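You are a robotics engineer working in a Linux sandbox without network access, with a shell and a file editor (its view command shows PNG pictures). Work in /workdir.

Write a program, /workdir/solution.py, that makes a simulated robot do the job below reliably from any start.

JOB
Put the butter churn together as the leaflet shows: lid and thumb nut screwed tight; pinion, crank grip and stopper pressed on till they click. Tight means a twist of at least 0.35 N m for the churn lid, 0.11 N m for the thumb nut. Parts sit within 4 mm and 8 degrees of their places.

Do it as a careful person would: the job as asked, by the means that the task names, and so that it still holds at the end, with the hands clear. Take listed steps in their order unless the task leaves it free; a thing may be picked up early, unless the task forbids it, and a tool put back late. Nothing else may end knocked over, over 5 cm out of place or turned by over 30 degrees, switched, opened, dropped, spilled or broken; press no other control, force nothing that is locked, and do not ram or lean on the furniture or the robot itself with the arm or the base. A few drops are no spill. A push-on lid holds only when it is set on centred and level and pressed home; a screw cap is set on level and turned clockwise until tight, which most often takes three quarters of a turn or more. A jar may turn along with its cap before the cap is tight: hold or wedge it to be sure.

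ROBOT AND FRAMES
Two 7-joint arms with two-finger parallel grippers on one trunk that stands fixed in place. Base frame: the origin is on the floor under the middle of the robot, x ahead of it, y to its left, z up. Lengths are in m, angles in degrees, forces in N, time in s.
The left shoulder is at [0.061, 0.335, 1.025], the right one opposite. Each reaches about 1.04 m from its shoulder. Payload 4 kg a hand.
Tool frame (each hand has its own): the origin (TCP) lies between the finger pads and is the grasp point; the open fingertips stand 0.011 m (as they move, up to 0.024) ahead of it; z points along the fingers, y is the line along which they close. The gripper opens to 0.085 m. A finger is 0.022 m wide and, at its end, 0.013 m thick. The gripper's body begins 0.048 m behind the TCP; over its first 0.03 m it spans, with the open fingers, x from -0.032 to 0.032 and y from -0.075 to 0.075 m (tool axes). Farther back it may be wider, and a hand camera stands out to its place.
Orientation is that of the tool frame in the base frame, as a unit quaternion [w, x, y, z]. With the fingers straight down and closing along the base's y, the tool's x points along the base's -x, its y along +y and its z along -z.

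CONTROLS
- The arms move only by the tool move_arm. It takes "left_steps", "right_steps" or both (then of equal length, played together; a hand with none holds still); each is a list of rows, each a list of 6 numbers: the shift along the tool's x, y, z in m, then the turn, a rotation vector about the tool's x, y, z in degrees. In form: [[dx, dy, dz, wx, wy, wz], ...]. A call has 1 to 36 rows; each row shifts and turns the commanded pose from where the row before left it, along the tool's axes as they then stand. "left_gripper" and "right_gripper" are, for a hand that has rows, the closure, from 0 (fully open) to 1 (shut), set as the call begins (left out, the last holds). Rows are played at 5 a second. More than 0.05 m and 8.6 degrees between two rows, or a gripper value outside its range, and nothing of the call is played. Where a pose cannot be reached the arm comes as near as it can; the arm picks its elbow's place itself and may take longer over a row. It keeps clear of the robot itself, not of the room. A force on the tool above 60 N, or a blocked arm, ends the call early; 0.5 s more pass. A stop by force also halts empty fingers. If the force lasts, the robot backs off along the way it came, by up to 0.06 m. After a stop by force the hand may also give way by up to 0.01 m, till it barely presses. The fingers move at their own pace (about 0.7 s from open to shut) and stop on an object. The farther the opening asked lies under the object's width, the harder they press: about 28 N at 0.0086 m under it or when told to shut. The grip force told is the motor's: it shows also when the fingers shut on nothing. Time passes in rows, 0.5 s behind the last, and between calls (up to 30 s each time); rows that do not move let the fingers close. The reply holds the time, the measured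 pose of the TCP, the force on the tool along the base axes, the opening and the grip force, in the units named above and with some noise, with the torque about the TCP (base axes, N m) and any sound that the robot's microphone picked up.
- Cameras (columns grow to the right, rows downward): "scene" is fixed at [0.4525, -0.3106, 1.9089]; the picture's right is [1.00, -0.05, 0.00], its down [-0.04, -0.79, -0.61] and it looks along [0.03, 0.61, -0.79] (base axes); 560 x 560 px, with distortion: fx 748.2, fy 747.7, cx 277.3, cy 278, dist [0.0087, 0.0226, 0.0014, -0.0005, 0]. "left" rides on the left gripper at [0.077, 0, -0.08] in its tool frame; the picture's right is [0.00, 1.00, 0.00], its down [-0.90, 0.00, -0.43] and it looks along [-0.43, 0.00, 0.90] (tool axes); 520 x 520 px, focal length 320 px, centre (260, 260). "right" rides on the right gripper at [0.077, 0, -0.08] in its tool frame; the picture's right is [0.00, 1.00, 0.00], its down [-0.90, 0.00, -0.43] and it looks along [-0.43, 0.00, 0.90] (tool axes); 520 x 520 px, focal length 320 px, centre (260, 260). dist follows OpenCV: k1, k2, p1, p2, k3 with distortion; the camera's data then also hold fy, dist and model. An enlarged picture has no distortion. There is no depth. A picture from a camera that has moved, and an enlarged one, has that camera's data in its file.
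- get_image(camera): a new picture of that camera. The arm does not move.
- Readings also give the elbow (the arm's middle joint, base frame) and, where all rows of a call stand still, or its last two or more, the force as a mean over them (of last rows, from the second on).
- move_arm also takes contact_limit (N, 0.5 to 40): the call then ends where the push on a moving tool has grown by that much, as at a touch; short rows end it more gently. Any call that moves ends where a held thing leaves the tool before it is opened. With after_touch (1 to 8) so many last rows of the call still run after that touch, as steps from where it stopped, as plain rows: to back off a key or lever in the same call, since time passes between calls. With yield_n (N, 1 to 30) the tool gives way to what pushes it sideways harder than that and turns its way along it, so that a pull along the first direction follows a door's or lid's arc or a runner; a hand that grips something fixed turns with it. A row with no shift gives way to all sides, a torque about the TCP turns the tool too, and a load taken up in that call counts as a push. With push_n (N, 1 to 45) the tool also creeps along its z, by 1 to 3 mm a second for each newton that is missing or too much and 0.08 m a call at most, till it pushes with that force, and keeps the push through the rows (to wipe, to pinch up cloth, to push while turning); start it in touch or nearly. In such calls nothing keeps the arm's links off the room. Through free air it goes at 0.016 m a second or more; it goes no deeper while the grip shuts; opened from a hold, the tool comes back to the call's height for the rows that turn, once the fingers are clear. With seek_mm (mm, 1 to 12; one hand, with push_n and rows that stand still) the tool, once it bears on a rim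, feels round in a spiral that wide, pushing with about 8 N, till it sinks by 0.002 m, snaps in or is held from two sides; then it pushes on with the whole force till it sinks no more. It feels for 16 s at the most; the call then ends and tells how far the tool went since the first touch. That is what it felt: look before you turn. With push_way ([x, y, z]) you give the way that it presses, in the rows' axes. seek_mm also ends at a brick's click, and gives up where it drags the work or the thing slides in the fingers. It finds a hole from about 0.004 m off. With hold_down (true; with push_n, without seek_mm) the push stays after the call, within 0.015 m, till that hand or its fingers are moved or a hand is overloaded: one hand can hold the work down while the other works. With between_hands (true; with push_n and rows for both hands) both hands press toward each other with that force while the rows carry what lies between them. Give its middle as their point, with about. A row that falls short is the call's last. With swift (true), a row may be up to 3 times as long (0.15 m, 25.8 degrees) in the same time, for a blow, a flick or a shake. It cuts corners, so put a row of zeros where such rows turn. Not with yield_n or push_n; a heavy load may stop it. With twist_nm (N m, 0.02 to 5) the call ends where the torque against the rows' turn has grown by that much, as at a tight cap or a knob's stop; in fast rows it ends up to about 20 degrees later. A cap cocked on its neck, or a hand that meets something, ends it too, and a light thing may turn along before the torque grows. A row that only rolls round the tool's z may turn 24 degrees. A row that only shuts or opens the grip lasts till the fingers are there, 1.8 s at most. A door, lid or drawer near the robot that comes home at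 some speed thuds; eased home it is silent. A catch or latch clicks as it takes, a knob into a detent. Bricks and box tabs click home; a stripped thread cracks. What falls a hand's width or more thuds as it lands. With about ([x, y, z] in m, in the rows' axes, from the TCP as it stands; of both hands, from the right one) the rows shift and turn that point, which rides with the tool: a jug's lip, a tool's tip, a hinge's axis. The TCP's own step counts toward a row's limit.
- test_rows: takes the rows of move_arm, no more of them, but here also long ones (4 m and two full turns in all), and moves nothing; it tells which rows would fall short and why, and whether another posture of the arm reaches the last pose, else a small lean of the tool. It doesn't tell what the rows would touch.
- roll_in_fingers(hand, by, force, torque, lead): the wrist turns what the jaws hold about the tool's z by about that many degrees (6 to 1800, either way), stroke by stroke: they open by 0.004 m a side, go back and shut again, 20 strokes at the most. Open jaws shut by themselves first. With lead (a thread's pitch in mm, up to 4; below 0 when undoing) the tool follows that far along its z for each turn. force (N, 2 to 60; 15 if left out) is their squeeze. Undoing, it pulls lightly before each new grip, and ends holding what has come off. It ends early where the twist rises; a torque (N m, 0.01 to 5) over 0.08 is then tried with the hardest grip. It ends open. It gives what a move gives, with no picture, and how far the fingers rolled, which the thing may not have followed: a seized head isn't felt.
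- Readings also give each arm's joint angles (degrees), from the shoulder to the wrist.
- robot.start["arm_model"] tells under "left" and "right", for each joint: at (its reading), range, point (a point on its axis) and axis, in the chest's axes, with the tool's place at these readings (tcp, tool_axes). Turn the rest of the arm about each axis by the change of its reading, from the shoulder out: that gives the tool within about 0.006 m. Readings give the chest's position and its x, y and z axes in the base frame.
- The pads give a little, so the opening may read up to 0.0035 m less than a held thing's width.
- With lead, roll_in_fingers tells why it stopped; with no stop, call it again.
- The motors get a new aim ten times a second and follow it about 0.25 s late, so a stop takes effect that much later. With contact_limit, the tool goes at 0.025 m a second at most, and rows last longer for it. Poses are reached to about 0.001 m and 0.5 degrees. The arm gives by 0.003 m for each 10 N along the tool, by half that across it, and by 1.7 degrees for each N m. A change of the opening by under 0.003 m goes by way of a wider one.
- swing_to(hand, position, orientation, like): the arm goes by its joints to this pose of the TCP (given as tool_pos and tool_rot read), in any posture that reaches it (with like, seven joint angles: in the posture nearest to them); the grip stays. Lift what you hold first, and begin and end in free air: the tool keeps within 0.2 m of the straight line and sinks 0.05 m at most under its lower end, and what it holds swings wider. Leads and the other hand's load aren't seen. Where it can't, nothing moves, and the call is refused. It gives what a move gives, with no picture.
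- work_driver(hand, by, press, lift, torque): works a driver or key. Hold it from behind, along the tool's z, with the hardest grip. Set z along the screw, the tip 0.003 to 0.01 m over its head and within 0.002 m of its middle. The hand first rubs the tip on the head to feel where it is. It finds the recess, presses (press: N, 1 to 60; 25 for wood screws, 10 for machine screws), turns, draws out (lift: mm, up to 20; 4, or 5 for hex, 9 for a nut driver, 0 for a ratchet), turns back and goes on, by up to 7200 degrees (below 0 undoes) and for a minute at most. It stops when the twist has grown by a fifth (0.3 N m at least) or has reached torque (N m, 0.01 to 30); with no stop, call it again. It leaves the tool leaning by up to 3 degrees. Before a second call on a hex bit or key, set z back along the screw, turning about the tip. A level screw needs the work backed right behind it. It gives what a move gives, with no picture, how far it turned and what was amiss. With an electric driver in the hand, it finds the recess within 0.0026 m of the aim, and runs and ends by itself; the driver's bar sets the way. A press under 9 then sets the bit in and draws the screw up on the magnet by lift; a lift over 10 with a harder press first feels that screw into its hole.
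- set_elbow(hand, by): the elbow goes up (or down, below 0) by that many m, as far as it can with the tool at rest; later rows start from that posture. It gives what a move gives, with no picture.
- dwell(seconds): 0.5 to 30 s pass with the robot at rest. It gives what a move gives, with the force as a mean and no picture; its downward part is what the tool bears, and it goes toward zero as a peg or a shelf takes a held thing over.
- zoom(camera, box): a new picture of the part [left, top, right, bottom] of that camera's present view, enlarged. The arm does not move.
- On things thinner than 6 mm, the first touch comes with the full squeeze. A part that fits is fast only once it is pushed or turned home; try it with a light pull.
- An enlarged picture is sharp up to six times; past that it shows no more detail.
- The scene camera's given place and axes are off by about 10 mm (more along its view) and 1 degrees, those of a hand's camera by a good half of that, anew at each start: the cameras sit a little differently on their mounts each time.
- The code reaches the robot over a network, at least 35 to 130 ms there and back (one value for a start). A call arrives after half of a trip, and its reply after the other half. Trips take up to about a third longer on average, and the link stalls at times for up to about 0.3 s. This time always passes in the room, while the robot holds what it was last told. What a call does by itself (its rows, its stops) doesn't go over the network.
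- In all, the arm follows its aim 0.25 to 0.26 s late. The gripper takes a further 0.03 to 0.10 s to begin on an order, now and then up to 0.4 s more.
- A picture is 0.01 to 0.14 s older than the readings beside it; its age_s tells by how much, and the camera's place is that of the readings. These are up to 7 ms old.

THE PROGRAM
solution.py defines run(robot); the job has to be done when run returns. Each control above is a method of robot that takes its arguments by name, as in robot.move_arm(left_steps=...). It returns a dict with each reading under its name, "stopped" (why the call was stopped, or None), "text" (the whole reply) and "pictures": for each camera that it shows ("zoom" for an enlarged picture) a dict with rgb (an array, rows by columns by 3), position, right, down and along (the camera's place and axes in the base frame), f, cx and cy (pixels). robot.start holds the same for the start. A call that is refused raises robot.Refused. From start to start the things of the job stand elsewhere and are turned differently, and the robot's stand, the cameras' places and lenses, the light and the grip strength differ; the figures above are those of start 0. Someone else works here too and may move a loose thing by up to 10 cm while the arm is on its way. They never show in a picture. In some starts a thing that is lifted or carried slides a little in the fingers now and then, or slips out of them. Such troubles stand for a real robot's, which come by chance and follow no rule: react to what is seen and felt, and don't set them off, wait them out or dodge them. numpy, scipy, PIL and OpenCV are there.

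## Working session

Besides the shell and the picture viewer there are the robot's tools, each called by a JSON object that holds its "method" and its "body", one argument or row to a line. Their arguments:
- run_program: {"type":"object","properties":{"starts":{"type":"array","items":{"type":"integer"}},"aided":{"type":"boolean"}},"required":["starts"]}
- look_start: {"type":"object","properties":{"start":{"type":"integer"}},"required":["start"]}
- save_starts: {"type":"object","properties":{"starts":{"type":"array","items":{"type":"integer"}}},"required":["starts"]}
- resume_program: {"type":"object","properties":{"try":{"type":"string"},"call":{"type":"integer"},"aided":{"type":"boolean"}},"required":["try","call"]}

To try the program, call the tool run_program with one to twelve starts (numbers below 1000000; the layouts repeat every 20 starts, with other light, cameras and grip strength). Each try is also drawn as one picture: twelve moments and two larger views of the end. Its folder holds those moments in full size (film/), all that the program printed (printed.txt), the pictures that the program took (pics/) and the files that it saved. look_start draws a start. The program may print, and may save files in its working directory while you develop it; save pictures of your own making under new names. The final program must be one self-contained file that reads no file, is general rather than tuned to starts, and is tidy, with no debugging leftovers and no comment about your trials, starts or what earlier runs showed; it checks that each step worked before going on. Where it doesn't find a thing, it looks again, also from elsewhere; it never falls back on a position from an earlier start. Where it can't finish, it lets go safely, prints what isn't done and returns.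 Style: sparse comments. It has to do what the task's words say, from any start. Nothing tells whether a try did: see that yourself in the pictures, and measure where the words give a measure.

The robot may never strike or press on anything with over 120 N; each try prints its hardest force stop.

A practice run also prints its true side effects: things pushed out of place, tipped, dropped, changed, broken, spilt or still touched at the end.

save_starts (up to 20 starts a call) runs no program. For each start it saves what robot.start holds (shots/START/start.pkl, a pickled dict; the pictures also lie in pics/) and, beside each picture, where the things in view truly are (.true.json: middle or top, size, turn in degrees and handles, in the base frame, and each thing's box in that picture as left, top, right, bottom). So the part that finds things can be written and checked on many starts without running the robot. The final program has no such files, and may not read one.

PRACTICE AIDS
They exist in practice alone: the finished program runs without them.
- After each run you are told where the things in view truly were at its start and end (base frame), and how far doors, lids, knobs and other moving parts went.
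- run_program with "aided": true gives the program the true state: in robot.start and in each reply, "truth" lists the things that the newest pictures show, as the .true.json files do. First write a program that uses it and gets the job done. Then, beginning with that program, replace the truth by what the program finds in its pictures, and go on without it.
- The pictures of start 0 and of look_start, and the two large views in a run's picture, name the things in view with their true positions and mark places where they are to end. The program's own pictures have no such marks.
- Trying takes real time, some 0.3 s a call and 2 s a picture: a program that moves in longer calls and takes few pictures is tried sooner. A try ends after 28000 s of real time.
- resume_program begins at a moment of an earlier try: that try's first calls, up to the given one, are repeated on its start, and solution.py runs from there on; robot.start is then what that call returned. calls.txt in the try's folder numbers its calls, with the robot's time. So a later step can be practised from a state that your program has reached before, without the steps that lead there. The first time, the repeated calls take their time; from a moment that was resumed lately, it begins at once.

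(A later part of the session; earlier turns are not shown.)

```bash
cd /workdir; cat dev/f_bench.py
```

```text
# --------------------------------------------------------------- the bench

GOOD, SURE, POOR = 0.42, 0.52, 0.35
LOOKOUTS = [Pose(p, pointing(yaw)) for p, yaw in (((0.40, 0.58, 1.08), 0), ((0.60, 0.36, 1.07), -20),
                                                  ((0.62, 0.40, 1.06), -135), ((0.44, 0.60, 1.08), -135))]
PARKED, CLEAR = Pose((0.28, -0.1, 1.15), pointing(0)), Pose((0.33, 0.42, 1.1), pointing(0))
CALIBRATION = [Pose(p, pointing(yaw, lean)) for p, yaw, lean in (
    ((0.42, 0.50, 1.00), -20, 15), ((0.42, 0.50, 0.98), -90, -22), ((0.42, 0.47, 1.00), -170, 0),
    ((0.52, 0.40, 0.98), -100, 0), ((0.38, 0.58, 1.06), -10, 0))]


def outline_of(points):
    return cv2.convexHull(np.float32(points)[:, :2].copy())


def depth_in(outline, point):
    return cv2.pointPolygonTest(outline, (float(point[0]), float(point[1])), True)


def above(point, height, yaw=-20):
    """Fingers down, with the camera a little on the robot's side of `point`."""
    R = pointing(bearing(point - SHOULDER) + yaw)
    return within_reach(Pose((*point[:2], height), R).shifted(-0.02 * R[:, 0]))


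class Bench:
    """Knows where things are, and moves the hand and what it holds among them."""

    def __init__(self, robot):
        self.robot = robot
        self.hand = Hand(robot, "left")
        self.table = 0.74
        self.at, self.last_seen, self.views = {}, {}, {}
        self.churn, self.fallen = ["jar"], set()
        self.first_places, self.mistaken, self.awkward, self.chosen = [], [], [], Pose()
        self.held, self.in_hand, self.grip_score, self.seated = None, None, 0.0, False

    def middle(self, name):
        return self.at[name](SHAPES[name].middle)

    def put(self, name, pose):
        """Note where a thing is; the churn moves as one, and the block with the dasher that stands in it."""
        if name in ("jar", "lid") and name in self.churn and name in self.at:
            move = pose @ self.at[name].inv()
            self.at.update({other: move @ self.at[other] for other in self.churn})
        if name == "dasher" and pose.tilt < 6:
            self.at["block"] = Pose(pose.p).at_height(self.table)
        self.at[name] = pose

    def forget(self, name):
        self.last_seen[name] = self.middle(name)
        if name not in self.churn:
            del self.at[name]
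            self.fallen.add(name)

    # ---- moving about

    def obstacles(self, *but):
        return np.vstack([np.zeros((1, 3))] + [pose(SHAPES[name].skin) for name, pose in self.at.items()
                                               if name not in but and name != self.held])

    def route(self, goal, opening):
        """Rise only as far as the things on the way ask: a load plumb, an empty hand along its axis."""
        here, points = self.hand.aim, self.obstacles()
        boxes = hand_boxes(max(opening or 0, self.hand.opening),
                           self.in_hand(SHAPES[self.held].skin) if self.held else None)
        floor = self.table + 0.012 + max([0.044] + [SHAPES[name].height for name in SHAPES if name not in self.at])
        points = points[points[:, 2] > floor - 0.02]

        def lifted(tool, z):
            return within_reach(tool.at_height(z) if self.held else backed(tool, z - tool.p[2]))

        def free_height(tool, keep):
            z = tool.p[2] + max(floor - lowest(tool, boxes), 0 if keep else -1)
            while z < self.table + 0.45 and clearance(lifted(tool, z), boxes, points) < 0.02:
                z += 0.015
            return z

        def column(tool, z):
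            return [lifted(tool, h) for h in np.arange(tool.p[2] + 0.05, z - 0.01, 0.05)]

        count = 2 + int(np.linalg.norm((goal.p - here.p)[:2]) / 0.03
                        + (abs(wrist_turn(goal) - wrist_turn(here)) + angle_between(goal.axis, here.axis)) / 15)
        steps = np.arange(count)
        tools = [blend(here, goal, k / (count - 1)) for k in steps]
        heights = np.array([free_height(tool, not self.held or k in (0, count - 1)) for k, tool in enumerate(tools)])
        heights = (heights - 0.045 * np.abs(steps[:, None] - steps)).max(axis=1)
        path = [lifted(tool, z) for tool, z in zip(tools, heights)]
        return column(here, heights[0]) + path[:1], path[1:] + column(goal, heights[-1])[::-1] + [goal]

    def travel(self, goal, opening=None):
        rise, onward = self.route(goal, opening)
        if rise[-1].p[2] < self.hand.aim.p[2] + 0.002:
            rise = []
        if opening and rise:
            self.hand.go(*rise)
        self.hand.go(*([] if opening else rise), *onward, opening=opening)

    def merit(self, tool, opening, points):
        """How good a place this is for the hand: room about it, the camera on the robot's side, little lean."""
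        turned, boxes = wrist_turn(tool), hand_boxes(opening)
        if not workable(tool):
            return -np.inf
        area = outline_of(self.first_places + [SHOULDER, PARKED.p])
        if depth_in(area, tool.p - TOOL_LENGTH * tool.axis) < min(depth_in(area, tool.p), 0) - 0.05:
            return -np.inf
        near = points[np.linalg.norm(points - tool.p, axis=1) < 0.35]
        room = min(0.012, *(clearance(pose, boxes, near[near[:, 2] > lowest(pose, boxes)])
                            for pose in [tool] + way_out(tool, self.table + 0.24 - tool.p[2]))) / MM
        failures = sum(np.linalg.norm(tool.p - other.p) < 0.015 and np.linalg.norm(tool.R - other.R) < 0.5
                       for other in self.awkward)
        return (room + 4 * min(room - 3, 0) - max(0, -70 - turned) / 25 - abs(turned + 40) / 200
                - (180 - tool.tilt) / 20 - 8 * failures)

    def choose(self, options, opening, points):
        """The best of the (cost, tool, ...) options for the hand."""
        top, chosen = -np.inf, None
        for option in sorted(options, key=lambda option: option[0]):
            if 12 - option[0] < top:
                break
            value = self.merit(option[1], opening, points) - option[0]
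            if value > top:
                top, chosen = value, option
        if chosen is None:
            raise GiveUp("the arm cannot get there")
        self.chosen = chosen[1]
        return chosen[1:]

    # ---- looking

    def things(self, view, but):
        return [(SHAPES[name], view.tool @ self.in_hand if name == self.held else pose)
                for name, pose in self.at.items() if name not in but]

    def picture_of(self, name, pose=None):
        pose = pose or self.at[name]
        view = self.hand.look(pose(SHAPES[name].middle), 2 * SHAPES[name].reach + 0.035)
        view.screen(view.screens + self.things(view, [name]))
        return view

    def sight(self, name):
        """Find a loose part afresh from close by."""
        view, shape, pose = self.picture_of(name), SHAPES[name], self.at[name]
        if pose(shape.skin)[:, 2].min() < self.table + 0.012:
            fit = identify(view, name, self.middle(name), self.table, name in self.fallen, ON_TABLE)
        else:
            fit = locate(view, shape, [pose], 0.006, (2, 2, 2, 2, 2, 6), 10)
        if fit.score < GOOD:
            self.mistaken.append((name, self.middle(name)))
            self.forget(name)
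            raise Trouble("it is not where it was")
        self.put(name, fit.pose)

    def scan(self, lookout, names):
        """Whatever may be one of `names` in the view from there, as (likeness, name, pose, view)."""
        self.travel(lookout, None if self.held else WIDEST)
        wide = self.hand.look()
        known = self.things(wide, names + self.churn * (names[0] in self.churn) + ["block"] * ("dasher" in names))
        for point, radius in blobs(wide, self.table, known):
            likely = [name for name in names if 0.4 < radius / (LOOKS[name][0] * MM) < 2]
            if not likely:
                continue
            view = self.hand.look(point, 0.1 + 3.5 * radius)
            view.screen(view.screens + known)
            for name in [name for name in likely if shows_hue(view, name)]:
                mounted = name == "lid" and name in self.churn
                fit = identify(view, name, view.on_plane(view.project(point), self.table + 0.1) if mounted else point,
                               self.table + LID_TIGHT * mounted, name in self.fallen and not mounted,
                               ON_TABLE if self.first_places else ROUGHLY, 0.9 * radius)
                middle = fit.pose(SHAPES[name].middle)
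                doubts = sum(other == name and np.linalg.norm(middle - p) < 0.01 for other, p in self.mistaken)
                yield likeness(view, name, fit) - 0.05 * doubts, name, fit.pose, view

    def search(self, *names):
        """Look for things from one place after another, until each is surely recognised."""
        lookouts, seen, found = LOOKOUTS, [], {}
        if names[0] in self.last_seen:
            point = self.last_seen[names[0]]
            lookouts = [above(point, self.table + 0.31)] + sorted(LOOKOUTS, key=lambda t: np.linalg.norm(t.p - point))
        for lookout in lookouts:
            unsure = [name for name in names if found.get(name, 0) < SURE]
            if not unsure:
                break
            seen += (entry for entry in self.scan(lookout, unsure) if entry[0] > POOR)
            found = {}
            for name in set(names) - set(self.churn):
                self.at.pop(name, None)
            for score, name, pose, view in sorted(seen, key=lambda entry: -entry[0]):
                middle = pose(SHAPES[name].middle)
                if name not in found and all(np.linalg.norm(middle - self.middle(other)) > 0.015 for other in found):
                    found[name], self.views[name] = score, view
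                    self.put(name, pose)
        return [name for name in names if name not in found]

    def survey(self):
        missing = self.search("jar", *ORDER)
        missing = missing and self.search(*missing)
        if "jar" in missing:
            raise GiveUp("the jar is nowhere to be seen")
        self.calibrate()
        self.first_places = [self.middle(name) for name in self.at]

    def calibrate(self):
        """Find out how the camera sits on the hand, from views of the small parts from several sides."""
        sights = []
        for tool in CALIBRATION:
            self.travel(tool)
            shown = [name for name in ("bush", "gear", "pinion", "nut", "stopper", "crank")
                     if name in self.at and self.hand.shows(self.at[name].p)]
            for name in shown[:3]:
                guess = resting(name, spin(self.at[name].yaw), self.middle(name), self.table)
                fit = locate(self.picture_of(name), SHAPES[name], [guess], 0.018, (3, 3, 3, 0, 0, 6), 8)
                if fit.score > GOOD:
                    sights.append((name, fit))
        if len(sights) < 4:
            raise GiveUp("too little is in view to measure the camera")
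        for _ in range(2):
            self.hand.mount, self.table, places = solve_mount(sights, self.hand.mount)
            sights = [(name, refine([fit.matches[0][0]], SHAPES[name], Pose((*places[name], self.table), fit.pose.R),
                                    (2, 2, 0.01, 0, 0, 0), widths=(0.8, 0.4, 0.3))) for name, fit in sights]
            sights = [(name, fit) for name, fit in sights if fit.matches]
        for name, view in self.views.items():
            view.pose = view.told @ self.hand.mount
            guess = resting(name, spin(self.at[name].yaw), self.middle(name), self.table)
            self.put(name, locate(view, SHAPES[name], [guess], 0.018, ON_TABLE).pose)

    def check_grip(self):
        """Measure how the held part sits in the fingers; it may have slid or swung between them."""
        name, shape = self.held, SHAPES[self.held]
        if self.hand.opening < 0.002:
            raise Lost("the fingers are empty")
        view = self.picture_of(name, self.load)
        axes, guess, spun = view.tool.R, view.tool @ self.in_hand, 4 if shape.period else 0
        fit = refine([view], shape, guess, (1.5, 1, 1, 0.7, 2, spun), axes)
        for swing, enough in ((30, self.grip_score - 0.08), (96, GOOD)):
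            if fit.score < enough:
                starts = [slide(view, shape, guess.turned(turn(axes[:, 1], a), view.tool.p).shifted(axes[:, 2] * d),
                                0.012, axes) for a in range(-swing, swing + 1, 6) for d in np.arange(-0.004, 0.02, 0.004)]
                starts.sort(key=lambda start: -start.score)
                fit = best([fit] + [refine([view], shape, start.pose, (4, 1, 4, 1, 5, spun), axes,
                                           (1.5, 1, 0.8, 0.4, 0.3)) for start in starts[:4]])
        self.grip_score = fit.score
        if fit.score > POOR:
            self.in_hand = view.tool.inv() @ fit.pose

    # ---- picking up and putting down

    @property
    def load(self):
        return self.hand.pose @ self.in_hand

    @property
    def skew(self):
        return angle_between(self.in_hand.axis, -UP)

    def tool_for(self, place):
        return place @ self.in_hand.inv()

    def well_held(self):
        part = PARTS[self.held]
        off = self.in_hand.inv()(UP * tip_reach(part.width)) - part.tips
        centred = np.hypot(*off[:2]) < part.offset + 0.2 * MM * self.skew and -0.003 < off[2] < 0.007
        return self.skew < part.skew and (self.held == "dasher" or centred and self.grip_score > POOR)

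    def upright_grasps(self, name):
        part, pose = PARTS[name], self.at[name]
        for yaw in (0, 180) if SHAPES[name].period == 360 else range(0, 360, 10):
            for lean in range(-32, 33, 8):
                R = pose.R @ pointing(yaw - pose.yaw * (SHAPES[name].period != 360), lean)
                tips = pose(part.tips + UP * 0.009 * abs(np.sin(np.radians(lean))))
                cost = abs(lean - 0.5) / 2 + 10 * (abs(lean) > part.skew)
                yield cost, Pose(tips - R[:, 2] * tip_reach(part.width), R)

    def fallen_grasps(self, name):
        """The hand leans as far toward the part's top as it can, so as to lean the other way in standing it up."""
        part, pose = PARTS[name], self.at[name]
        boxes, skin = hand_boxes(part.waist_width), pose(SHAPES[name].skin)
        for top in range(0, 360, 15) if pose.tilt > 170 else [bearing(pose.axis)]:
            for yaw in (90, 270) if name == "crank" else (0, 180):
                for lean in range(-24, 72, 4):
                    R = turn(spin(top)[:, 1], lean) @ pointing(top + yaw)
                    tool = Pose(pose(part.waist) + R[:, 2] * (0.008 - tip_reach(part.waist_width)), R)
                    tool = tool.raised(max(self.table + 0.0015 - lowest(tool, boxes[:2]), 0))
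                    if lowest(tool, boxes[2:]) > self.table + 0.003 and clearance(tool, boxes[4:], skin) > -0.001:
                        yield (72 - lean) / 2, tool

    def take_hold(self, name):
        hand, part = self.hand, PARTS[name]
        for _ in range(3):
            upright = self.at[name].tilt < 30
            grasps, width = (self.upright_grasps, part.width) if upright else (self.fallen_grasps, part.waist_width)
            grasp, = self.choose(grasps(name), width + 0.022, self.obstacles(name))
            self.travel(backed(grasp, 0.06 * -grasp.axis[2]), width + 0.022)
            self.sight(name)
            nearest = min((tool for _, tool in grasps(name)), key=lambda tool: np.linalg.norm(tool.R - grasp.R),
                          default=Pose())
            if ((self.at[name].tilt < 30) == upright and np.linalg.norm(nearest.p - grasp.p) < 0.012
                    and np.linalg.norm(nearest.R - grasp.R) < 0.3):
                break
        else:
            raise Trouble("it does not stay in place")
        hand.go(backed(nearest, 0.04 * -grasp.axis[2]), contact_limit=6)
        if hand.go(nearest, speed=0.005, contact_limit=6):
            raise Trouble("the fingers met something")
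        self.close_on(name, width)

    def close_on(self, name, width):
        self.hand.set_fingers(0)
        if abs(self.hand.opening - width) > 0.004:
            self.hand.set_fingers(max(width, self.hand.opening) + 0.02)
            raise Trouble("the fingers missed it")
        self.held, self.in_hand, self.grip_score = name, self.hand.pose.inv() @ self.at[name], SURE + 0.1

    def pick(self, name):
        self.take_hold(name)
        self.hand.go(self.hand.aim.raised(0.03), speed=0.015)
        self.check_grip()

    def release(self, spare=0.012):
        if self.hand.read("ft_force")[2] > 3:
            self.hand.press(1)
        self.at[self.held] = self.load
        self.held, self.seated = None, False
        self.hand.set_fingers(self.hand.opening + spare)

    def lose(self):
        if self.held:
            self.at[self.held] = self.load
            self.forget(self.held)
            self.held, self.seated = None, False

    def lower(self, *places, force=6):
        """Carry the held part through `places` until it is stopped."""
        return self.hand.go(*(self.tool_for(place) for place in places), speed=0.005, contact_limit=force)

    def free_spots(self):
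        """Clear spots between the places where things stood at first, the best first."""
        area, points, here = outline_of(self.first_places), self.obstacles(), self.load.p
        radius = np.hypot(*(SHAPES[self.held].skin - SHAPES[self.held].middle)[:, :2].T).max()
        radius = SHAPES[self.held].reach if self.held == "dasher" else radius
        tall = np.minimum(0.4 * (points[:, 2] - self.table), 0.05)

        def worth(spot):
            room = (np.linalg.norm(points[:, :2] - spot[:2], axis=1) - tall).min() - radius
            return (3 * min(room, 0.015) + min(room, 0.06) + 0.6 * min(depth_in(area, spot), 0.05)
                    - 2 * max(abs(np.linalg.norm((spot - SHOULDER)[:2]) - 0.5) - 0.12, 0)
                    - 0.04 * np.linalg.norm((spot - here)[:2]))

        low, high = np.min(self.first_places, axis=0), np.max(self.first_places, axis=0)
        grid = [np.array([x, y, 0]) for x in np.arange(low[0], high[0], 0.02) for y in np.arange(low[1], high[1], 0.02)]
        spots = []
        for spot in sorted([s for s in grid + self.first_places if depth_in(area, s) > -MM], key=worth, reverse=True):
            if all(np.linalg.norm((spot - other)[:2]) > 0.06 for other in spots):
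                spots.append(spot)
        return [(100 * (worth(spots[0]) - worth(spot)), spot) for spot in spots[:3]]

    def places_on_table(self):
        """Upright if the hand can lean that far, else lying so that it can lean far in the next grasp."""
        name, part, shape = self.held, PARTS[self.held], SHAPES[self.held]
        boxes, points = hand_boxes(self.hand.opening), self.obstacles()
        hinge = hinge_between(-self.in_hand.R[2], UP)
        tilts = [(tilt, tilt / 2) for tilt in range(0, part.rights + 1, 4)]
        if self.skew > 40:
            tilts += [(part.lying + more, 40 + more / 2) for more in (0, 6, 12, 18)] + [(180, 60)] * (self.skew > 130)
        if name == "dasher" and self.skew < part.skew:
            places = [self.at["block"] @ Pose(UP * BLOCK_FOOT, spin(yaw)) for yaw in range(0, 360, 15)]
            yield from ((0, self.tool_for(place), place) for place in places)
        for spot_cost, spot in self.free_spots():
            for top in range(0, 360, 15):
                waist = np.append(spot[:2] + spin(top)[:2, 0] * (part.waist - shape.middle)[2], self.table + 0.025)
                regrasp = Pose(waist, turn(spin(top)[:, 1], 50) @ pointing(top))
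                hindrance = np.clip(8 - self.merit(regrasp, part.waist_width + 0.022, points), 0, 40)
                for tilt, cost in tilts:
                    R = spin(top + 90 - bearing(hinge)) @ turn(hinge, tilt)
                    place = Pose((*(spot - R @ shape.middle)[:2], self.table - (shape.skin @ R[2]).min()), R)
                    drop = max(self.table + 0.002 - lowest(self.tool_for(place), boxes), 0)
                    if drop < 0.014:
                        cost += spot_cost + 1.5 * drop / MM + hindrance * (tilt > part.rights)
                        yield cost, self.tool_for(place.raised(drop)), place.raised(drop)

    def put_down(self):
        name = self.held
        tool, place = self.choose(self.places_on_table(), self.hand.opening + 0.02, self.obstacles())
        self.travel(tool.raised(0.04))
        self.lower(place.raised(-0.002), force=3)
        self.release(0.02)
        if place.tilt > 2 or self.grip_score < GOOD:
            self.fallen.add(name)
        upright = place.tilt < max(PARTS[name].rights, 0) + 1
        R = turn(hinge_between(place.axis, UP), place.tilt) @ place.R if upright else place.R
        self.at[name] = resting(name, R, place(SHAPES[name].middle), self.table)
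```

```bash
cd /workdir; cat dev/g_job.py
```

```text
# ----------------------------------------------------------------- the job

class Job(Bench):
    surveyed = False

    def seat(self, name):
        host, place, _ = SEATS[name]
        return self.at[host] @ Pose(np.multiply(place, MM))

    def yaws_for(self, name):
        """The lid and the crank are to end pointing away from the handle, the gear's teeth between the pinion's."""
        if name == "gear":
            phase = wrap(self.at["lid"].yaw - self.at["pinion"].yaw, 36) / 36
            return (np.arange(26) + phase - 0.5) * 360 / 26
        return {"lid": [-6], "crank": [0]}.get(name, range(0, 360, 10))

    def places(self, name):
        return [(yaw, self.seat(name) @ Pose(R=spin(yaw))) for yaw in self.yaws_for(name)]

    def reaches(self, places, in_hand):
        return any(workable(place @ in_hand.inv()) for _, place in places)

    def upright_grasps(self, name):
        """For a far seat the hand has to lean."""
        places = self.places(name)
        for cost, tool in super().upright_grasps(name):
            yield cost + 15 * (not self.reaches(places, tool.inv() @ self.at[name])), tool

    @property
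    def clicked(self):
        return self.hand.heard.rfind("snap") > self.hand.heard.rfind("pop")

    def on_seat(self, name):
        off = self.seat(name).inv() @ self.at[name]
        low, high = -0.009 if name in SCREWED else -0.004, 0.006 if name in PRESSED else 0.003
        turned = name == "crank" and abs(off.yaw) > 20
        return np.hypot(*off.p[:2]) < 0.006 and low < off.p[2] < high and off.tilt < 9 and not turned

    # ---- looking at the churn

    def sight_churn(self, name, swing):
        fit = locate(self.picture_of(name), SHAPES[name], [self.at[name]], 0.012, ON_TABLE, swing)
        if fit.score < GOOD:
            self.forget(name)
            self.search(name)
            raise Trouble("the churn is not where it was")
        self.put(name, fit.pose)

    def shaft_tip(self):
        """The dasher leans a little in its bearing; under the lid only the end of its shaft shows."""
        shape = SHAFT_END if "lid" in self.churn else SHAPES["dasher"]
        guess = Pose(self.seat("dasher").p, spin(self.at["dasher"].yaw))
        view = self.hand.look(guess(shape.middle), 2 * shape.reach + 0.04)
        view.screen(view.screens + self.things(view, ["dasher"]))
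        if shape is SHAFT_END:
            fit = locate(view, shape, [Pose(guess.p, spin(bearing(guess.p - view.pose.p)))], 0.007, ON_TABLE[:5] + (0,))
        else:
            fit = best(refine([view], shape, pose, (0.3, 0.3, 0.3, 0.7, 0.7, 8), hinge=(0, 0, 0.012))
                       for pose in leanings(guess, 0.8, 1.6))
        return fit.pose(UP * shape.height)

    def look_over(self, name):
        """Go above a seat and sight the churn, which work on it may have dragged."""
        self.travel(above(self.seat(name).p, self.table + 0.3), WIDEST)
        if "lid" in self.churn:
            self.sight_churn("lid", 20)

    def sight_on_seat(self, name, swing):
        """The best fit of a part on its seat, fast or still loose; the crank droops on its post."""
        seat = self.seat(name)
        if name in self.at:
            seat = seat @ Pose(R=spin(self.at[name].yaw - seat.yaw))
        heights = (-NUT_TRAVEL, -NUT_TRAVEL / 2) if name == "nut" else (0.003,) if name in PRESSED else ()
        view, guesses = self.picture_of(name, seat), [seat.raised(h) for h in (0, *heights)]
        if name == "crank":
            droop = turn((0, 1, 0), 1.5 if "nut" in self.churn else 5)
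            guesses, swing = [seat @ Pose(R=spin(a) @ droop) for a in np.arange(-swing, swing + 1, 2)], 0
        return locate(view, SHAPES[name], guesses, 0.006, (1, 1, 0.7, 0.5, 0.5, 5), swing)

    def see_seated(self, name, swing):
        fit = self.sight_on_seat(name, swing)
        self.at[name] = fit.pose
        if name not in PRESSED and not (fit.score > GOOD and self.on_seat(name)):
            self.forget(name)
            raise Trouble("it did not stay on its seat")

    def find(self, name):
        """A part that fell near the churn may have landed on its seat."""
        seat, fit = self.seat(name), Fit(None, 0.0)
        if np.linalg.norm((self.last_seen.get(name, SHOULDER) - seat.p)[:2]) < 0.05:
            self.look_over(name)
            fit = self.sight_on_seat(name, 180)
        if fit.score > 0.75 or self.search(name):
            if fit.score < GOOD:
                self.last_seen[name] = seat.p
                raise Trouble("it is nowhere to be seen")
            self.at[name] = fit.pose

    # ---- fitting

    def hover(self, place, host):
        """Bring the held part near `place`, with the camera on the churn, and sight that."""
        top = max(self.at[name](SHAPES[name].skin)[:, 2].max() for name in self.churn)
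        tool = self.tool_for(place.at_height(top + 0.025))
        camera, target = tool @ CAMERA, self.middle(host)
        ray = camera.R @ [0, -0.47 if self.held == "lid" else -0.33, 1]
        self.travel(within_reach(tool.shifted(target - camera.p - ray * (target - camera.p)[2] / ray[2])))
        self.sight_churn(host, 0 if self.held == "lid" else 10)

    def insist_on_grip(self):
        self.check_grip()
        if not self.well_held():
            raise Trouble("it has slid in the fingers")

    def set_on(self, name):
        """Slide the held part onto its seat."""
        _, yaw, place = self.choose([(0, self.tool_for(place), yaw, place) for yaw, place in self.places(name)],
                                    self.hand.opening + 0.012, self.obstacles())
        self.hover(place, "lid" if "lid" in self.churn else "jar")
        if name == "grip":
            self.at["crank"] = self.sight_on_seat("crank", 10).pose
        seat = self.seat(name) @ Pose(R=spin(yaw))
        over = seat.shifted(seat.axis * SEATS[name][2] * MM)
        if name == "lid":
            over.p[:2] = self.shaft_tip()[:2]
        self.insist_on_grip()
        self.travel(self.tool_for(over.raised(0.115 if name == "dasher" else 0.035)))
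        self.insist_on_grip()
        if name == "bush":
            over.p[:2] = self.shaft_tip()[:2]
        if self.lower(over.raised(0.02 if name == "lid" else 0.006)) or not self.slide_on(seat, over):
            self.hand.go(self.tool_for(self.load.at_height(over.p[2] + 0.025)), speed=0.008)
            raise Trouble("it does not go on")
        self.seated = True

    def slide_on(self, seat, over):
        """Lower the held part from `over`; whether it came to bear on its seat."""
        hand, sought = self.hand, self.held == "bush"
        for _ in range(6):
            entering = self.load.p[2] > over.p[2] - 0.005 > seat.p[2]
            self.lower(*[over.raised(-0.007)] * int(entering), seat.raised(-0.002))
            before = self.load.p[2]
            if not self.clicked:
                hand.press(7)
            height = self.load.p[2]
            if self.clicked or height < seat.p[2] + (0.004 if self.held == "lid" else 0.002):
                return height > seat.p[2] - 0.004
            if height > before - 0.001:
                if height < over.p[2] - 0.004 or sought:
                    return self.held in PRESSED and height < over.p[2] - 0.004
                hand.press(8, seek_mm=3)
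                sought = True
        return False

    def press_home(self):
        for force in (7, 12, 18):
            if not self.clicked:
                self.hand.press(force)
        self.release()
        if not self.clicked:
            raise Trouble("it does not click")

    def regrip_lid(self):
        hand = self.hand
        grasp = hand.pose.turned(spin(180), self.load.p)
        self.release(0.016)
        hand.go(hand.pose.raised(0.085))
        hand.go(*(blend(hand.aim, grasp.raised(0.085), s) for s in (1 / 3, 2 / 3, 1)))
        hand.lift_elbow()
        hand.go(grasp.raised(0.05), speed=0.015)
        hand.go(grasp, speed=0.005, contact_limit=6)
        self.close_on("lid", PARTS["lid"].width)
        self.seated = True

    def strain(self, force, angle, pivot):
        """Turn a little further and tell the twist; pressing down keeps the jar from turning along."""
        self.hand.press(force, self.hand.clockwise(angle, pivot, 1.5) + [STILL] * 3)
        return self.hand.read("wrist_torque")[2]

    def screw_lid(self):
        hand, seat, snug, strained = self.hand, self.seat("lid"), False, 0
        for _ in range(40):
            room = wrist_turn(hand.aim) + 275
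            if room < 5:
                self.regrip_lid()
            elif not snug:
                snug = hand.press(14, hand.clockwise(room, seat.p, 8), twist_nm=0.17)
            else:
                strained += 1
                if self.strain(25 if strained < 9 else 35, 4.5, seat.p) > 0.5:
                    break
        else:
            raise GiveUp("the lid does not get tight")
        if seat.p[2] - self.load.p[2] < 0.004:
            raise GiveUp("the lid binds on its thread")
        self.release(0.016)
        self.at["lid"] = Pose(self.at["jar"].p + UP * LID_TIGHT, spin(self.at["lid"].yaw))
        self.churn.append("lid")
        self.travel(Pose(self.at["lid"].p + UP * 0.15, pointing(self.at["jar"].yaw)))
        hand.lift_elbow()
        self.at["lid"] = locate(self.picture_of("lid"), SHAPES["lid"], [self.at["lid"]], 0.012, ON_TABLE, 40).pose

    def screw_nut(self):
        hand, seat, tight = self.hand, self.seat("nut"), False
        for _ in range(4):
            snug = hand.note(self.robot.roll_in_fingers(hand=hand.side, by=1800, force=20, torque=0.07, lead=NUT_PITCH))
            hand.aim = hand.pose
            if snug:
                back = np.clip(-150 - wrist_turn(hand.aim), 0, None)
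                hand.go(*(hand.aim.turned(spin(back * s), hand.aim.p) for s in (0.5, 1)))
                hand.set_fingers(0)
                tight = any(self.strain(10, 1.5, hand.aim.p) > 0.155 for _ in range(14))
                break
        self.release()
        self.put("lid", self.at["lid"].shifted((self.at["nut"].p - seat.p) * [1, 1, 0]))
        self.look_over("nut")
        self.see_seated("nut", 180)
        if not tight:
            raise Trouble("it does not get tight")
        if seat.p[2] - self.at["nut"].p[2] < NUT_TRAVEL / 2:
            raise GiveUp("the nut binds on its thread")
        self.churn.append("nut")
        self.square_crank()

    def square_crank(self):
        """The nut drags the crank round; fingers that close about its pin bring it back."""
        for _ in range(4):
            self.at["crank"], seat = self.sight_on_seat("crank", 50).pose, self.seat("crank")
            off = wrap(self.at["crank"].yaw - seat.yaw)
            if abs(off) < 3:
                break
            goal = seat @ Pose(R=spin(off - np.clip(off, -22, 22)))
            tips = goal(np.add(SEATS["grip"][1], (0, 0, 5)) * MM)
            axes = [(abs(lean), pointing(goal.yaw + yaw, lean)) for yaw in (0, 180) for lean in range(-32, 33, 8)]
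            tool, = self.choose([(cost, Pose(tips - R[:, 2] * tip_reach(0.01), R)) for cost, R in axes],
                                0.07, self.obstacles())
            self.travel(backed(tool, 0.05), 0.07)
            if not self.hand.go(tool, speed=0.005, contact_limit=6):
                for opening in (0.04, 0.02, 0.01, 0.06):
                    self.hand.set_fingers(opening)
            self.look_over("crank")

    def fasten(self, name):
        """Make the part on its seat fast, let go of it and see that it stays there."""
        if not self.held and name in PRESSED + SCREWED:
            self.take_hold(name)
            self.seated = True
        if name in SCREWED:
            return self.screw_lid() if name == "lid" else self.screw_nut()
        if self.held:
            self.press_home() if name in PRESSED else self.release(0.022 if name == "dasher" else 0.012)
            self.hand.go(backed(self.hand.pose, 0.06), speed=0.02)
            self.see_seated(name, 20)
        self.churn.append(name)

    def advance(self, name):
        """Do what comes next for this part."""
        if name not in self.at:
            self.find(name)
        elif self.seated or not self.held and self.on_seat(name):
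            self.fasten(name)
        elif not self.held:
            self.pick(name)
        elif self.well_held() and self.reaches(self.places(name), self.in_hand):
            self.set_on(name)
        else:
            self.put_down()

    def look_round(self):
        self.survey()
        self.travel(above(self.at["jar"].p, self.table + 0.28))
        self.sight_churn("jar", 180)
        self.surveyed = True

    def persist(self, step, done):
        troubles = []
        for _ in range(40):
            if done() or len(troubles) > 9:
                break
            try:
                step()
            except (Trouble, self.robot.Refused) as trouble:
                troubles.append(str(trouble))
                self.awkward.append(self.chosen)
                if isinstance(trouble, Lost):
                    self.lose()
        if not done():
            raise GiveUp(troubles[-1] if troubles else "it cannot be grasped squarely")

    def assemble(self):
        Hand(self.robot, "right").go(PARKED)
        self.persist(self.look_round, lambda: self.surveyed)
        for name in ORDER:
            self.hand.heard = ""
            self.persist(lambda: self.advance(name), lambda: name in self.churn)

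    def withdraw(self):
        """Put down what is held and take the hand clear."""
        for _ in range(4):
            try:
                if self.held:
                    self.put_down()
                return self.travel(CLEAR)
            except Lost:
                self.lose()
            except (Trouble, GiveUp, self.robot.Refused) as trouble:
                print("Withdrawing:", trouble)


def run(robot):
    job = Job(robot)
    try:
        job.assemble()
    except (Trouble, GiveUp, robot.Refused) as reason:
        print(f"Stopped: {reason}. Not fitted:", ", ".join(name for name in ORDER if name not in job.churn))
    else:
        print("The churn is put together.")
    job.withdraw()
```

```bash
cd /workdir; cat dev/d_hand.py; cat dev/b2_parts.py
```

```text
# -------------------------------------------------------------------- hand

FINGERS_DOWN = np.diag([-1.0, 1.0, -1.0])
CAMERA = Pose((0.077, 0, -0.08), turn((0, 1, 0), -25.4) @ spin(90))
PICTURE = 520
FOCAL = 320.0
WIDEST = 0.085
SHOULDER = np.array([0.061, 0.335, 1.025])
UPPER_ARM, FOREARM, TOOL_LENGTH, REACH = 0.421, 0.314, 0.31, 0.727
STILL = [0.0] * 6


def pointing(yaw, lean=0.0):
    """Fingers down; `lean` tips them away from the camera's side."""
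    return spin(yaw) @ FINGERS_DOWN @ turn((0, 1, 0), -lean)


def tip_reach(opening):
    """How far the fingertips stand ahead of the TCP."""
    return np.sqrt(0.057 ** 2 - (opening / 2 - 0.006) ** 2) - 0.033


def finger_shape(opening):
    half, tip = opening / 2 / MM, tip_reach(opening) / MM
    return Shape([box(64, 150, -100, -48)] + [
        box(length, thick, z0, z1, at=(0, side * (half + gap + thick / 2), 0))
        for side in (-1, 1) for length, thick, gap, z0, z1 in ((23, 18, -0.5, tip - 39, tip + 0.5),
                                                               (40, 45, 1, -50, tip - 36))])


def hand_boxes(opening, load=None):
    """Opposite corners of boxes about the pads, the rest of the hand and the points `load`; tool frame."""
    half, tip = opening / 2, tip_reach(opening)
    boxes = [(-0.011, half, 0.011, half + 0.014, tip), (-0.011, -half - 0.014, 0.011, -half, tip),
             (-0.02, half, 0.02, half + 0.03, tip - 0.03), (-0.02, -half - 0.03, 0.02, -half, tip - 0.03),
             (-0.032, -0.075, 0.032, 0.075, -0.04), (-0.075, -0.025, 0.11, 0.025, -0.068),
             (-0.05, -0.05, 0.09, 0.05, -0.11)]
    boxes = [[(x0, y0, -0.4), (x1, y1, z1)] for x0, y0, x1, y1, z1 in boxes]
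    if load is not None:
        boxes.append([load.min(0), load.max(0)])
    return np.array(boxes)


def lowest(tool, boxes):
    low, high = boxes[:, 0], boxes[:, 1]
    return tool.p[2] + np.minimum(low * tool.R[2], high * tool.R[2]).sum(axis=1).min()


def clearance(tool, boxes, points):
    low, high = boxes[:, 0], boxes[:, 1]
    P = tool.inv()(points)[:, None]
    out = np.maximum(low - P, P - high)
    return float((np.linalg.norm(np.maximum(out, 0), axis=2) + np.minimum(out.max(axis=2), 0)).min(initial=1))


def backed(tool, rise):
    """The tool drawn back along its axis until it is that much higher."""
    return tool.shifted(tool.axis * max(rise, 0) / tool.axis[2])


def stretch(tool):
    """How far the wrist would be from the shoulder."""
    return float(np.linalg.norm(tool.p - TOOL_LENGTH * tool.axis - SHOULDER))


def wrist_bend(tool):
    """The angle between forearm and tool, with the elbow as high as it goes."""
    span = min(stretch(tool), UPPER_ARM + FOREARM)
    along = unit(tool.p - TOOL_LENGTH * tool.axis - SHOULDER)
    run = (span ** 2 + FOREARM ** 2 - UPPER_ARM ** 2) / (2 * span)
    drop = np.sqrt(max(FOREARM ** 2 - run ** 2, 0))
    return angle_between(run * along - drop * unit(UP - along * along[2]), tool.axis)


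def reachable(tool, spare=0.0):
    return 0.27 < stretch(tool) < REACH - spare and wrist_bend(tool) < 112


def wrist_turn(tool):
    """The hand's yaw against the arm's own bearing; the wrist's range is about -340 to 0."""
    return wrap(bearing(-tool.R[:, 0]) - bearing(tool.p - SHOULDER) + 170) - 170


def workable(tool):
    """Whether the hand can come down to this pose and go back up."""
    return -300 < wrist_turn(tool) < -12 and reachable(tool, 0.012) and reachable(backed(tool, 0.06), 0.012)


def blend(a, b, share):
    """A pose between two, turning the way that the wrist can."""
    swing = wrist_turn(b) + bearing(b.p - SHOULDER) - wrist_turn(a) - bearing(a.p - SHOULDER)
    rest = Rotation.from_matrix((spin(swing) @ a.R).T @ b.R).as_rotvec()
    return Pose(a.p + share * (b.p - a.p), spin(share * swing) @ a.R @ Rotation.from_rotvec(share * rest).as_matrix())


def within_reach(tool):
    """The nearest pose that the arm can take: less lean toward the shoulder, else nearer or farther."""
    for _ in range(60):
        if reachable(tool):
            break
        out = unit((tool.p - SHOULDER) * [1, 1, 0])
        if stretch(tool) < 0.3:
            tool = tool.shifted(0.005 * out)
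        elif tool.axis @ out < -0.01:
            tool = tool.turned(turn(np.cross(out, UP), 1), tool.p)
        else:
            tool = tool.shifted(-0.005 * out)
    return tool


def way_out(tool, rise):
    """Poses that draw the tool back along its axis, as far as the arm lets it."""
    return [within_reach(backed(tool, r)) for r in np.linspace(0, rise, 2 + int(max(rise, 0) / 0.06))[1:]]


class Trouble(Exception):
    """A step did not go as planned; it can be begun afresh."""


class Lost(Trouble):
    """What the hand held has left it."""


class GiveUp(Exception):
    """The job cannot be finished."""


class Hand:
    """One arm. Rows count from the commanded pose, so `aim` keeps an estimate of it."""

    def __init__(self, robot, side):
        self.robot, self.side = robot, side
        self.reply = robot.start
        self.aim = self.pose
        self.mount = Pose()
        self.heard = ""

    def read(self, name):
        return self.reply[f"{self.side}_{name}"]

    @property
    def pose(self):
        w, x, y, z = self.read("tool_rot")
        return Pose(self.read("tool_pos"), Rotation.from_quat([x, y, z, w]).as_matrix())

    @property
    def opening(self):
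        return self.read("opening")

    def note(self, reply):
        self.reply = reply
        self.heard += " " + str(reply.get("heard", ""))
        return reply["stopped"]

    def send(self, rows, **options):
        stopped = self.note(self.robot.move_arm(**{f"{self.side}_steps": np.array(rows).tolist()}, **options))
        for row in rows:
            self.aim = self.aim @ small_move(np.concatenate([row[:3], np.radians(row[3:])]))
        return stopped or ("out of reach" if "out of reach" in self.reply["text"] else None)

    def play(self, rows, opening=None, **options):
        """Returns why the rows ended early, if that is a stop which `options` ask for."""
        grip = {} if opening is None else {f"{self.side}_gripper": float(np.clip(1 - opening / WIDEST, 0, 1))}
        stopped = None
        for i in range(0, len(rows), 36):
            stopped = stopped or self.send(rows[i:i + 36], **grip, **options)
        if np.any(rows) or options:
            before = self.aim.p
            while not (stopped or options) and min(np.linalg.norm(self.pose.p - self.aim.p) - 2 * MM,
                                                   np.linalg.norm(self.pose.p - before) - 0.5 * MM) > 0:
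                before = self.pose.p
                stopped = self.send([STILL] * 2)
            self.follow()
        if stopped:
            self.aim = self.pose
            if "left the tool" in stopped:
                raise Lost("it left the fingers")
            if stopped == "out of reach" or not {"contact_limit", "twist_nm", "seek_mm"} & set(options):
                raise Trouble(stopped)
        return stopped

    def follow(self):
        off = self.aim.inv() @ self.pose
        error = np.concatenate([off.p, Rotation.from_matrix(off.R).as_rotvec()])
        large = np.abs(error) > np.repeat([2 * MM, np.radians(1.2)], 3)
        self.aim = self.aim @ small_move(error * np.where(large, 1, 0.25))

    def rows(self, path, speed=0.03, rate=8.2):
        """Rows through the poses of `path`, each at most `speed` m and `rate` degrees."""
        rows, here = [], self.aim
        for goal in path:
            swing = Rotation.from_matrix(here.R.T @ goal.R).as_rotvec(degrees=True)
            shift = goal.p - here.p
            n = int(max(np.linalg.norm(shift) / speed, np.linalg.norm(swing) / rate)) + 1
            R = here.R
            for _ in range(n):
                rows.append(np.concatenate([R.T @ shift, swing]) / n)
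                R = R @ Rotation.from_rotvec(swing / n, degrees=True).as_matrix()
            here = goal
        return rows

    def go(self, *path, opening=None, speed=0.03, **options):
        rows = self.rows(path, speed)
        return self.play(rows[:-1] + [0.7 * rows[-1], 0.3 * rows[-1], STILL], opening, **options)

    def set_fingers(self, opening):
        self.play([STILL], opening)

    def press(self, force, rows=(STILL,) * 5, **options):
        return self.play(list(rows), push_n=float(force), push_way=(self.aim.R.T @ -UP).tolist(), **options)

    def clockwise(self, angle, pivot, rate):
        """Rows that turn the tool about the upright through `pivot`."""
        turns = np.linspace(0, angle, int(np.ceil(angle / rate)) + 1)[1:]
        return self.rows([self.aim.turned(spin(-a), pivot) for a in turns])

    def lift_elbow(self):
        self.note(self.robot.set_elbow(hand=self.side, by=0.15))
        self.aim = self.pose

    def shows(self, point):
        x, y, z = (self.pose @ CAMERA).inv()(point)
        u, v = FOCAL * x / z, FOCAL * y / z
        return z > 0 and abs(u) < 215 and -215 < v < (170 if abs(u) < 1000 * self.opening - 20 else 25)

    def look(self, point=None, size=None):
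        """A picture of `size` m about `point`, or of the camera's whole view."""
        box = (0, 0, PICTURE, PICTURE)
        if point is not None:
            x, y, z = (self.pose @ CAMERA @ self.mount).inv()(point)
            z = max(z, 0.01)
            half = int(np.clip(FOCAL * size / z / 2, 43, PICTURE / 2))
            u, v = np.clip(PICTURE / 2 + FOCAL * np.array([x, y]) / z, half, PICTURE - half).astype(int)
            box = (u - half, v - half, u + half, v + half)
        reply = self.robot.zoom(camera=self.side, box=[int(b) for b in box])
        view = View(reply["pictures"]["zoom"], self.mount)
        view.tool = view.told @ CAMERA.inv()
        view.screen([(finger_shape(self.opening), view.tool)])
        return view


# ------------------------------------------------------------------- parts

SHAPES = {
    "jar": Shape([Lathe([(12.8, 5), (12.8, 30.4)], [(4.2, 5), (4.2, 26.1), (8.1, 30.4)]),
                  Lathe([(55.4, 72.4)], clear=True),
                  Lathe([(44.8, 125)], [(40.8, 125)], clear=True),
                  Lathe([(55.5, 3), (55.5, 92)], clear=True, smooth=True),
                  *glass_tube(7.2, (-60, 27), (-91, 27), (-100, 38), (-100, 74), (-91, 85), (-60, 85))],
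                 360, middle=(0, 0, 64)),
    "block": Shape([Lathe([(27.9, 0), (27.9, 7.6), (15.9, 7.6), (15.9, 28)], [(4.5, 8), (4.5, 28)])]),
    "dasher": Shape([Lathe([(2.6, 0), (3.9, 1.5), (3.9, 160.7), (2.7, 162)])] + [
        box(62, 5.8, z, z + 24, R=spin(a)) for z, a in ((26, 0), (26, 90), (58, 45), (58, 135))], 90),
    "lid": Shape([Lathe([(50.1, 0), (50.1, 17.6), (15, 17.6), (15, 32.7)],
                        [(47, 0), (46, 14), (8.1, 14), (8.1, 31.3), (9.4, 32.7)]),
                  Lathe([(12, 17.6), (12, 28.7)], [(7.4, 17.6), (7.4, 27.3), (8.7, 28.7)], at=(-33, 0, 0)),
                  Lathe([(10.9, 17.6), (10.9, 41.5), (4, 41.5), (4, 84), (3, 85)], at=(36.5, 0, 0)),
                  box(20, 21, 17.6, 32, at=(25, 0, 0))], 360),
    "bush": Shape([Lathe([(7.1, 0), (8.6, 1.5), (8.6, 12), (13.4, 12), (13.4, 20)], [(5.8, 0), (4.3, 1.5), (4.3, 20)])]),
    "pinion": Shape([Lathe([(9.35, 0), (9.35, 18.1), (8, 20)], [(5.7, 0), (4.1, 1.6), (4.1, 12)]),
                     *cog(10, 9.35, 11.1, 0.7, 0.24, 0, 8.1, bore=6)], 36),
    "gear": Shape([Lathe([(11, 8), (11, 25)], [(4.3, 8), (4.3, 25)]),
                   *cog(26, 24.7, 26.9, 0.79, 0.24, 0, 8, bore=4.3)], 360 / 26),
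    "crank": Shape([Lathe([(11, 0), (11, 12)], [(5.3, 0), (4.2, 1), (4.2, 12)]),
                    Lathe([(10.9, 0), (10.9, 12), (4, 12), (4, 30.4), (2.4, 32)], at=(60, 0, 0)),
                    box(44, 13.4, 0.4, 11.4, at=(30, 0, 0))], 360),
    "nut": Shape([Lathe([(8.9, 0), (8.9, 8.9)], [(5.5, 0), (4, 1.5), (4, 8.9)]),
                  *cog(12, 12.85, 13.8, 0.98, 0.22, 8.9, 22)], 30),
    "grip": Shape([Lathe([(9.5, 0), (9.5, 21.7), (13, 29.1), (13, 38.5), (7.9, 44)], [(5.5, 0), (4.1, 1.5), (4.1, 20)])]),
    "stopper": Shape([Lathe([(5.9, 0), (7.3, 1.5), (7.3, 10), (10.45, 10), (10.45, 26), (8.8, 28)])]),
}

# The top of the dasher's shaft as it shows from -x: only the far half of its rim stands out.
SHAFT_END = Shape([Lathe([(3.9, 148), (3.9, 159.8), (2.5, 162)], smooth=True),
                   Prism([3.9 * spin(a)[:2, 0] for a in range(-80, 81, 8)], 159.8, 159.8, upright_edges=False)])


class Part:
    """How a part is handled; lengths in mm, angles in degrees.

    hold:   the width between the pads, and the x and z of the fingertips on the upright part
    waist:  the same for the part that has fallen over, with the point that the pads are to cover
    slack:  how far it may sit askew and off centre in the fingers and still be fitted
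    rights: the tilt from which it settles upright
    rests:  its other ways to lie, as turns about its own z and then about y
    """

    def __init__(self, hold, waist, slack, rights, rests):
        self.width, self.tips = hold[0] * MM, np.array([hold[1], 0, hold[2]]) * MM
        self.waist_width, self.waist = waist[0] * MM, np.array([waist[1], 0, waist[2]]) * MM
        self.skew, self.offset, self.rights = slack[0], slack[1] * MM, rights
        self.rests = [turn((0, 1, 0), tilt) @ spin(roll) for roll, tilt in rests]
        self.lying = rests[0][1]


PARTS = {
    "dasher": Part((8, 0, 130), (8, 0, 130), (58, 99), -1, [(0, 102), (45, 78)]),
    "lid": Part((30, 0, 20.5), (30, 0, 29), (5, 3), 40, [(0, 99)]),
    "bush": Part((26.8, 0, 13), (26.8, 0, 16), (20, 6), 12, [(0, 90), (0, 65), (0, 180)]),
    "pinion": Part((18.7, 0, 9.5), (18.7, 0, 14.5), (20, 6), 20, [(0, 90), (18, 90), (0, 180)]),
    "gear": Part((22, 0, 11), (50, 0, 4), (20, 6), 56, [(0, 130), (0, 180)]),
    "crank": Part((14, 25, 2), (11, 30, 6), (10, 8), 44, [(90, 90), (-90, 90)]),
    "nut": Part((27.7, 0, 10), (27.7, 0, 15.5), (4, 1.8), 16, [(0, 90), (15, 90), (0, 180)]),
    "grip": Part((26, 0, 24), (26, 0, 33), (35, 6), 8, [(0, 84), (0, 180)]),
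    "stopper": Part((21, 0, 12), (21, 0, 18), (20, 6), 8, [(0, 90), (0, 180)]),
}
ORDER = tuple(PARTS)
PRESSED, SCREWED = ("pinion", "grip", "stopper"), ("lid", "nut")
BLOCK_FOOT, LID_TIGHT, NUT_PITCH, NUT_TRAVEL = 8 * MM, 113 * MM, 1.25, 6.5 * MM

# What each part goes on, where it comes to rest in that thing's frame and how far it slides on (mm).
SEATS = {"dasher": ("jar", (0, 0, 6.5), 24), "lid": ("jar", (0, 0, 118.5), 36), "bush": ("lid", (0, 0, 20.7), 35),
         "pinion": ("lid", (0, 0, 41), 15), "gear": ("lid", (36.5, 0, 41), 44), "crank": ("lid", (36.5, 0, 66), 19),
         "nut": ("lid", (36.5, 0, 85), 0), "grip": ("crank", (60, 0, 12), 20), "stopper": ("lid", (-33, 0, 18.7), 10)}

# The radius of each thing's patch in a picture (mm), and the least and most of its `colour_of`.
LOOKS = {"jar": (66, (-0.1, -0.06, -9, -9), (0.02, 0.06, 9, 9)),
         "dasher": (34, (0.1, 0.18, -9, -9), (0.26, 0.42, 9, 9)),
         "lid": (50, (-0.35, -0.9, -9, -9), (0.0, -0.25, 9, 9)),
         "bush": (17, (-0.05, -0.06, 0.05, -9), (0.06, 0.08, 9, 9)),
         "pinion": (15, (0.0, 0.05, -0.7, -9), (0.3, 1.0, 9, -0.3)),
         "gear": (29, (0.3, 0.0, -9, -9), (9, 0.9, 9, 9)),
         "crank": (15, (-0.06, -0.06, -9, -9), (0.07, 0.09, 9, 9)),
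         "nut": (17, (-0.04, -0.06, -9, -9), (0.1, 0.1, -0.4, 9)),
         "grip": (17, (0.2, 0.26, -9, -9), (0.36, 0.46, -0.5, 9)),
         "stopper": (15, (0.08, 0.58, -0.4, -0.15), (0.32, 9, 9, 9))}
```

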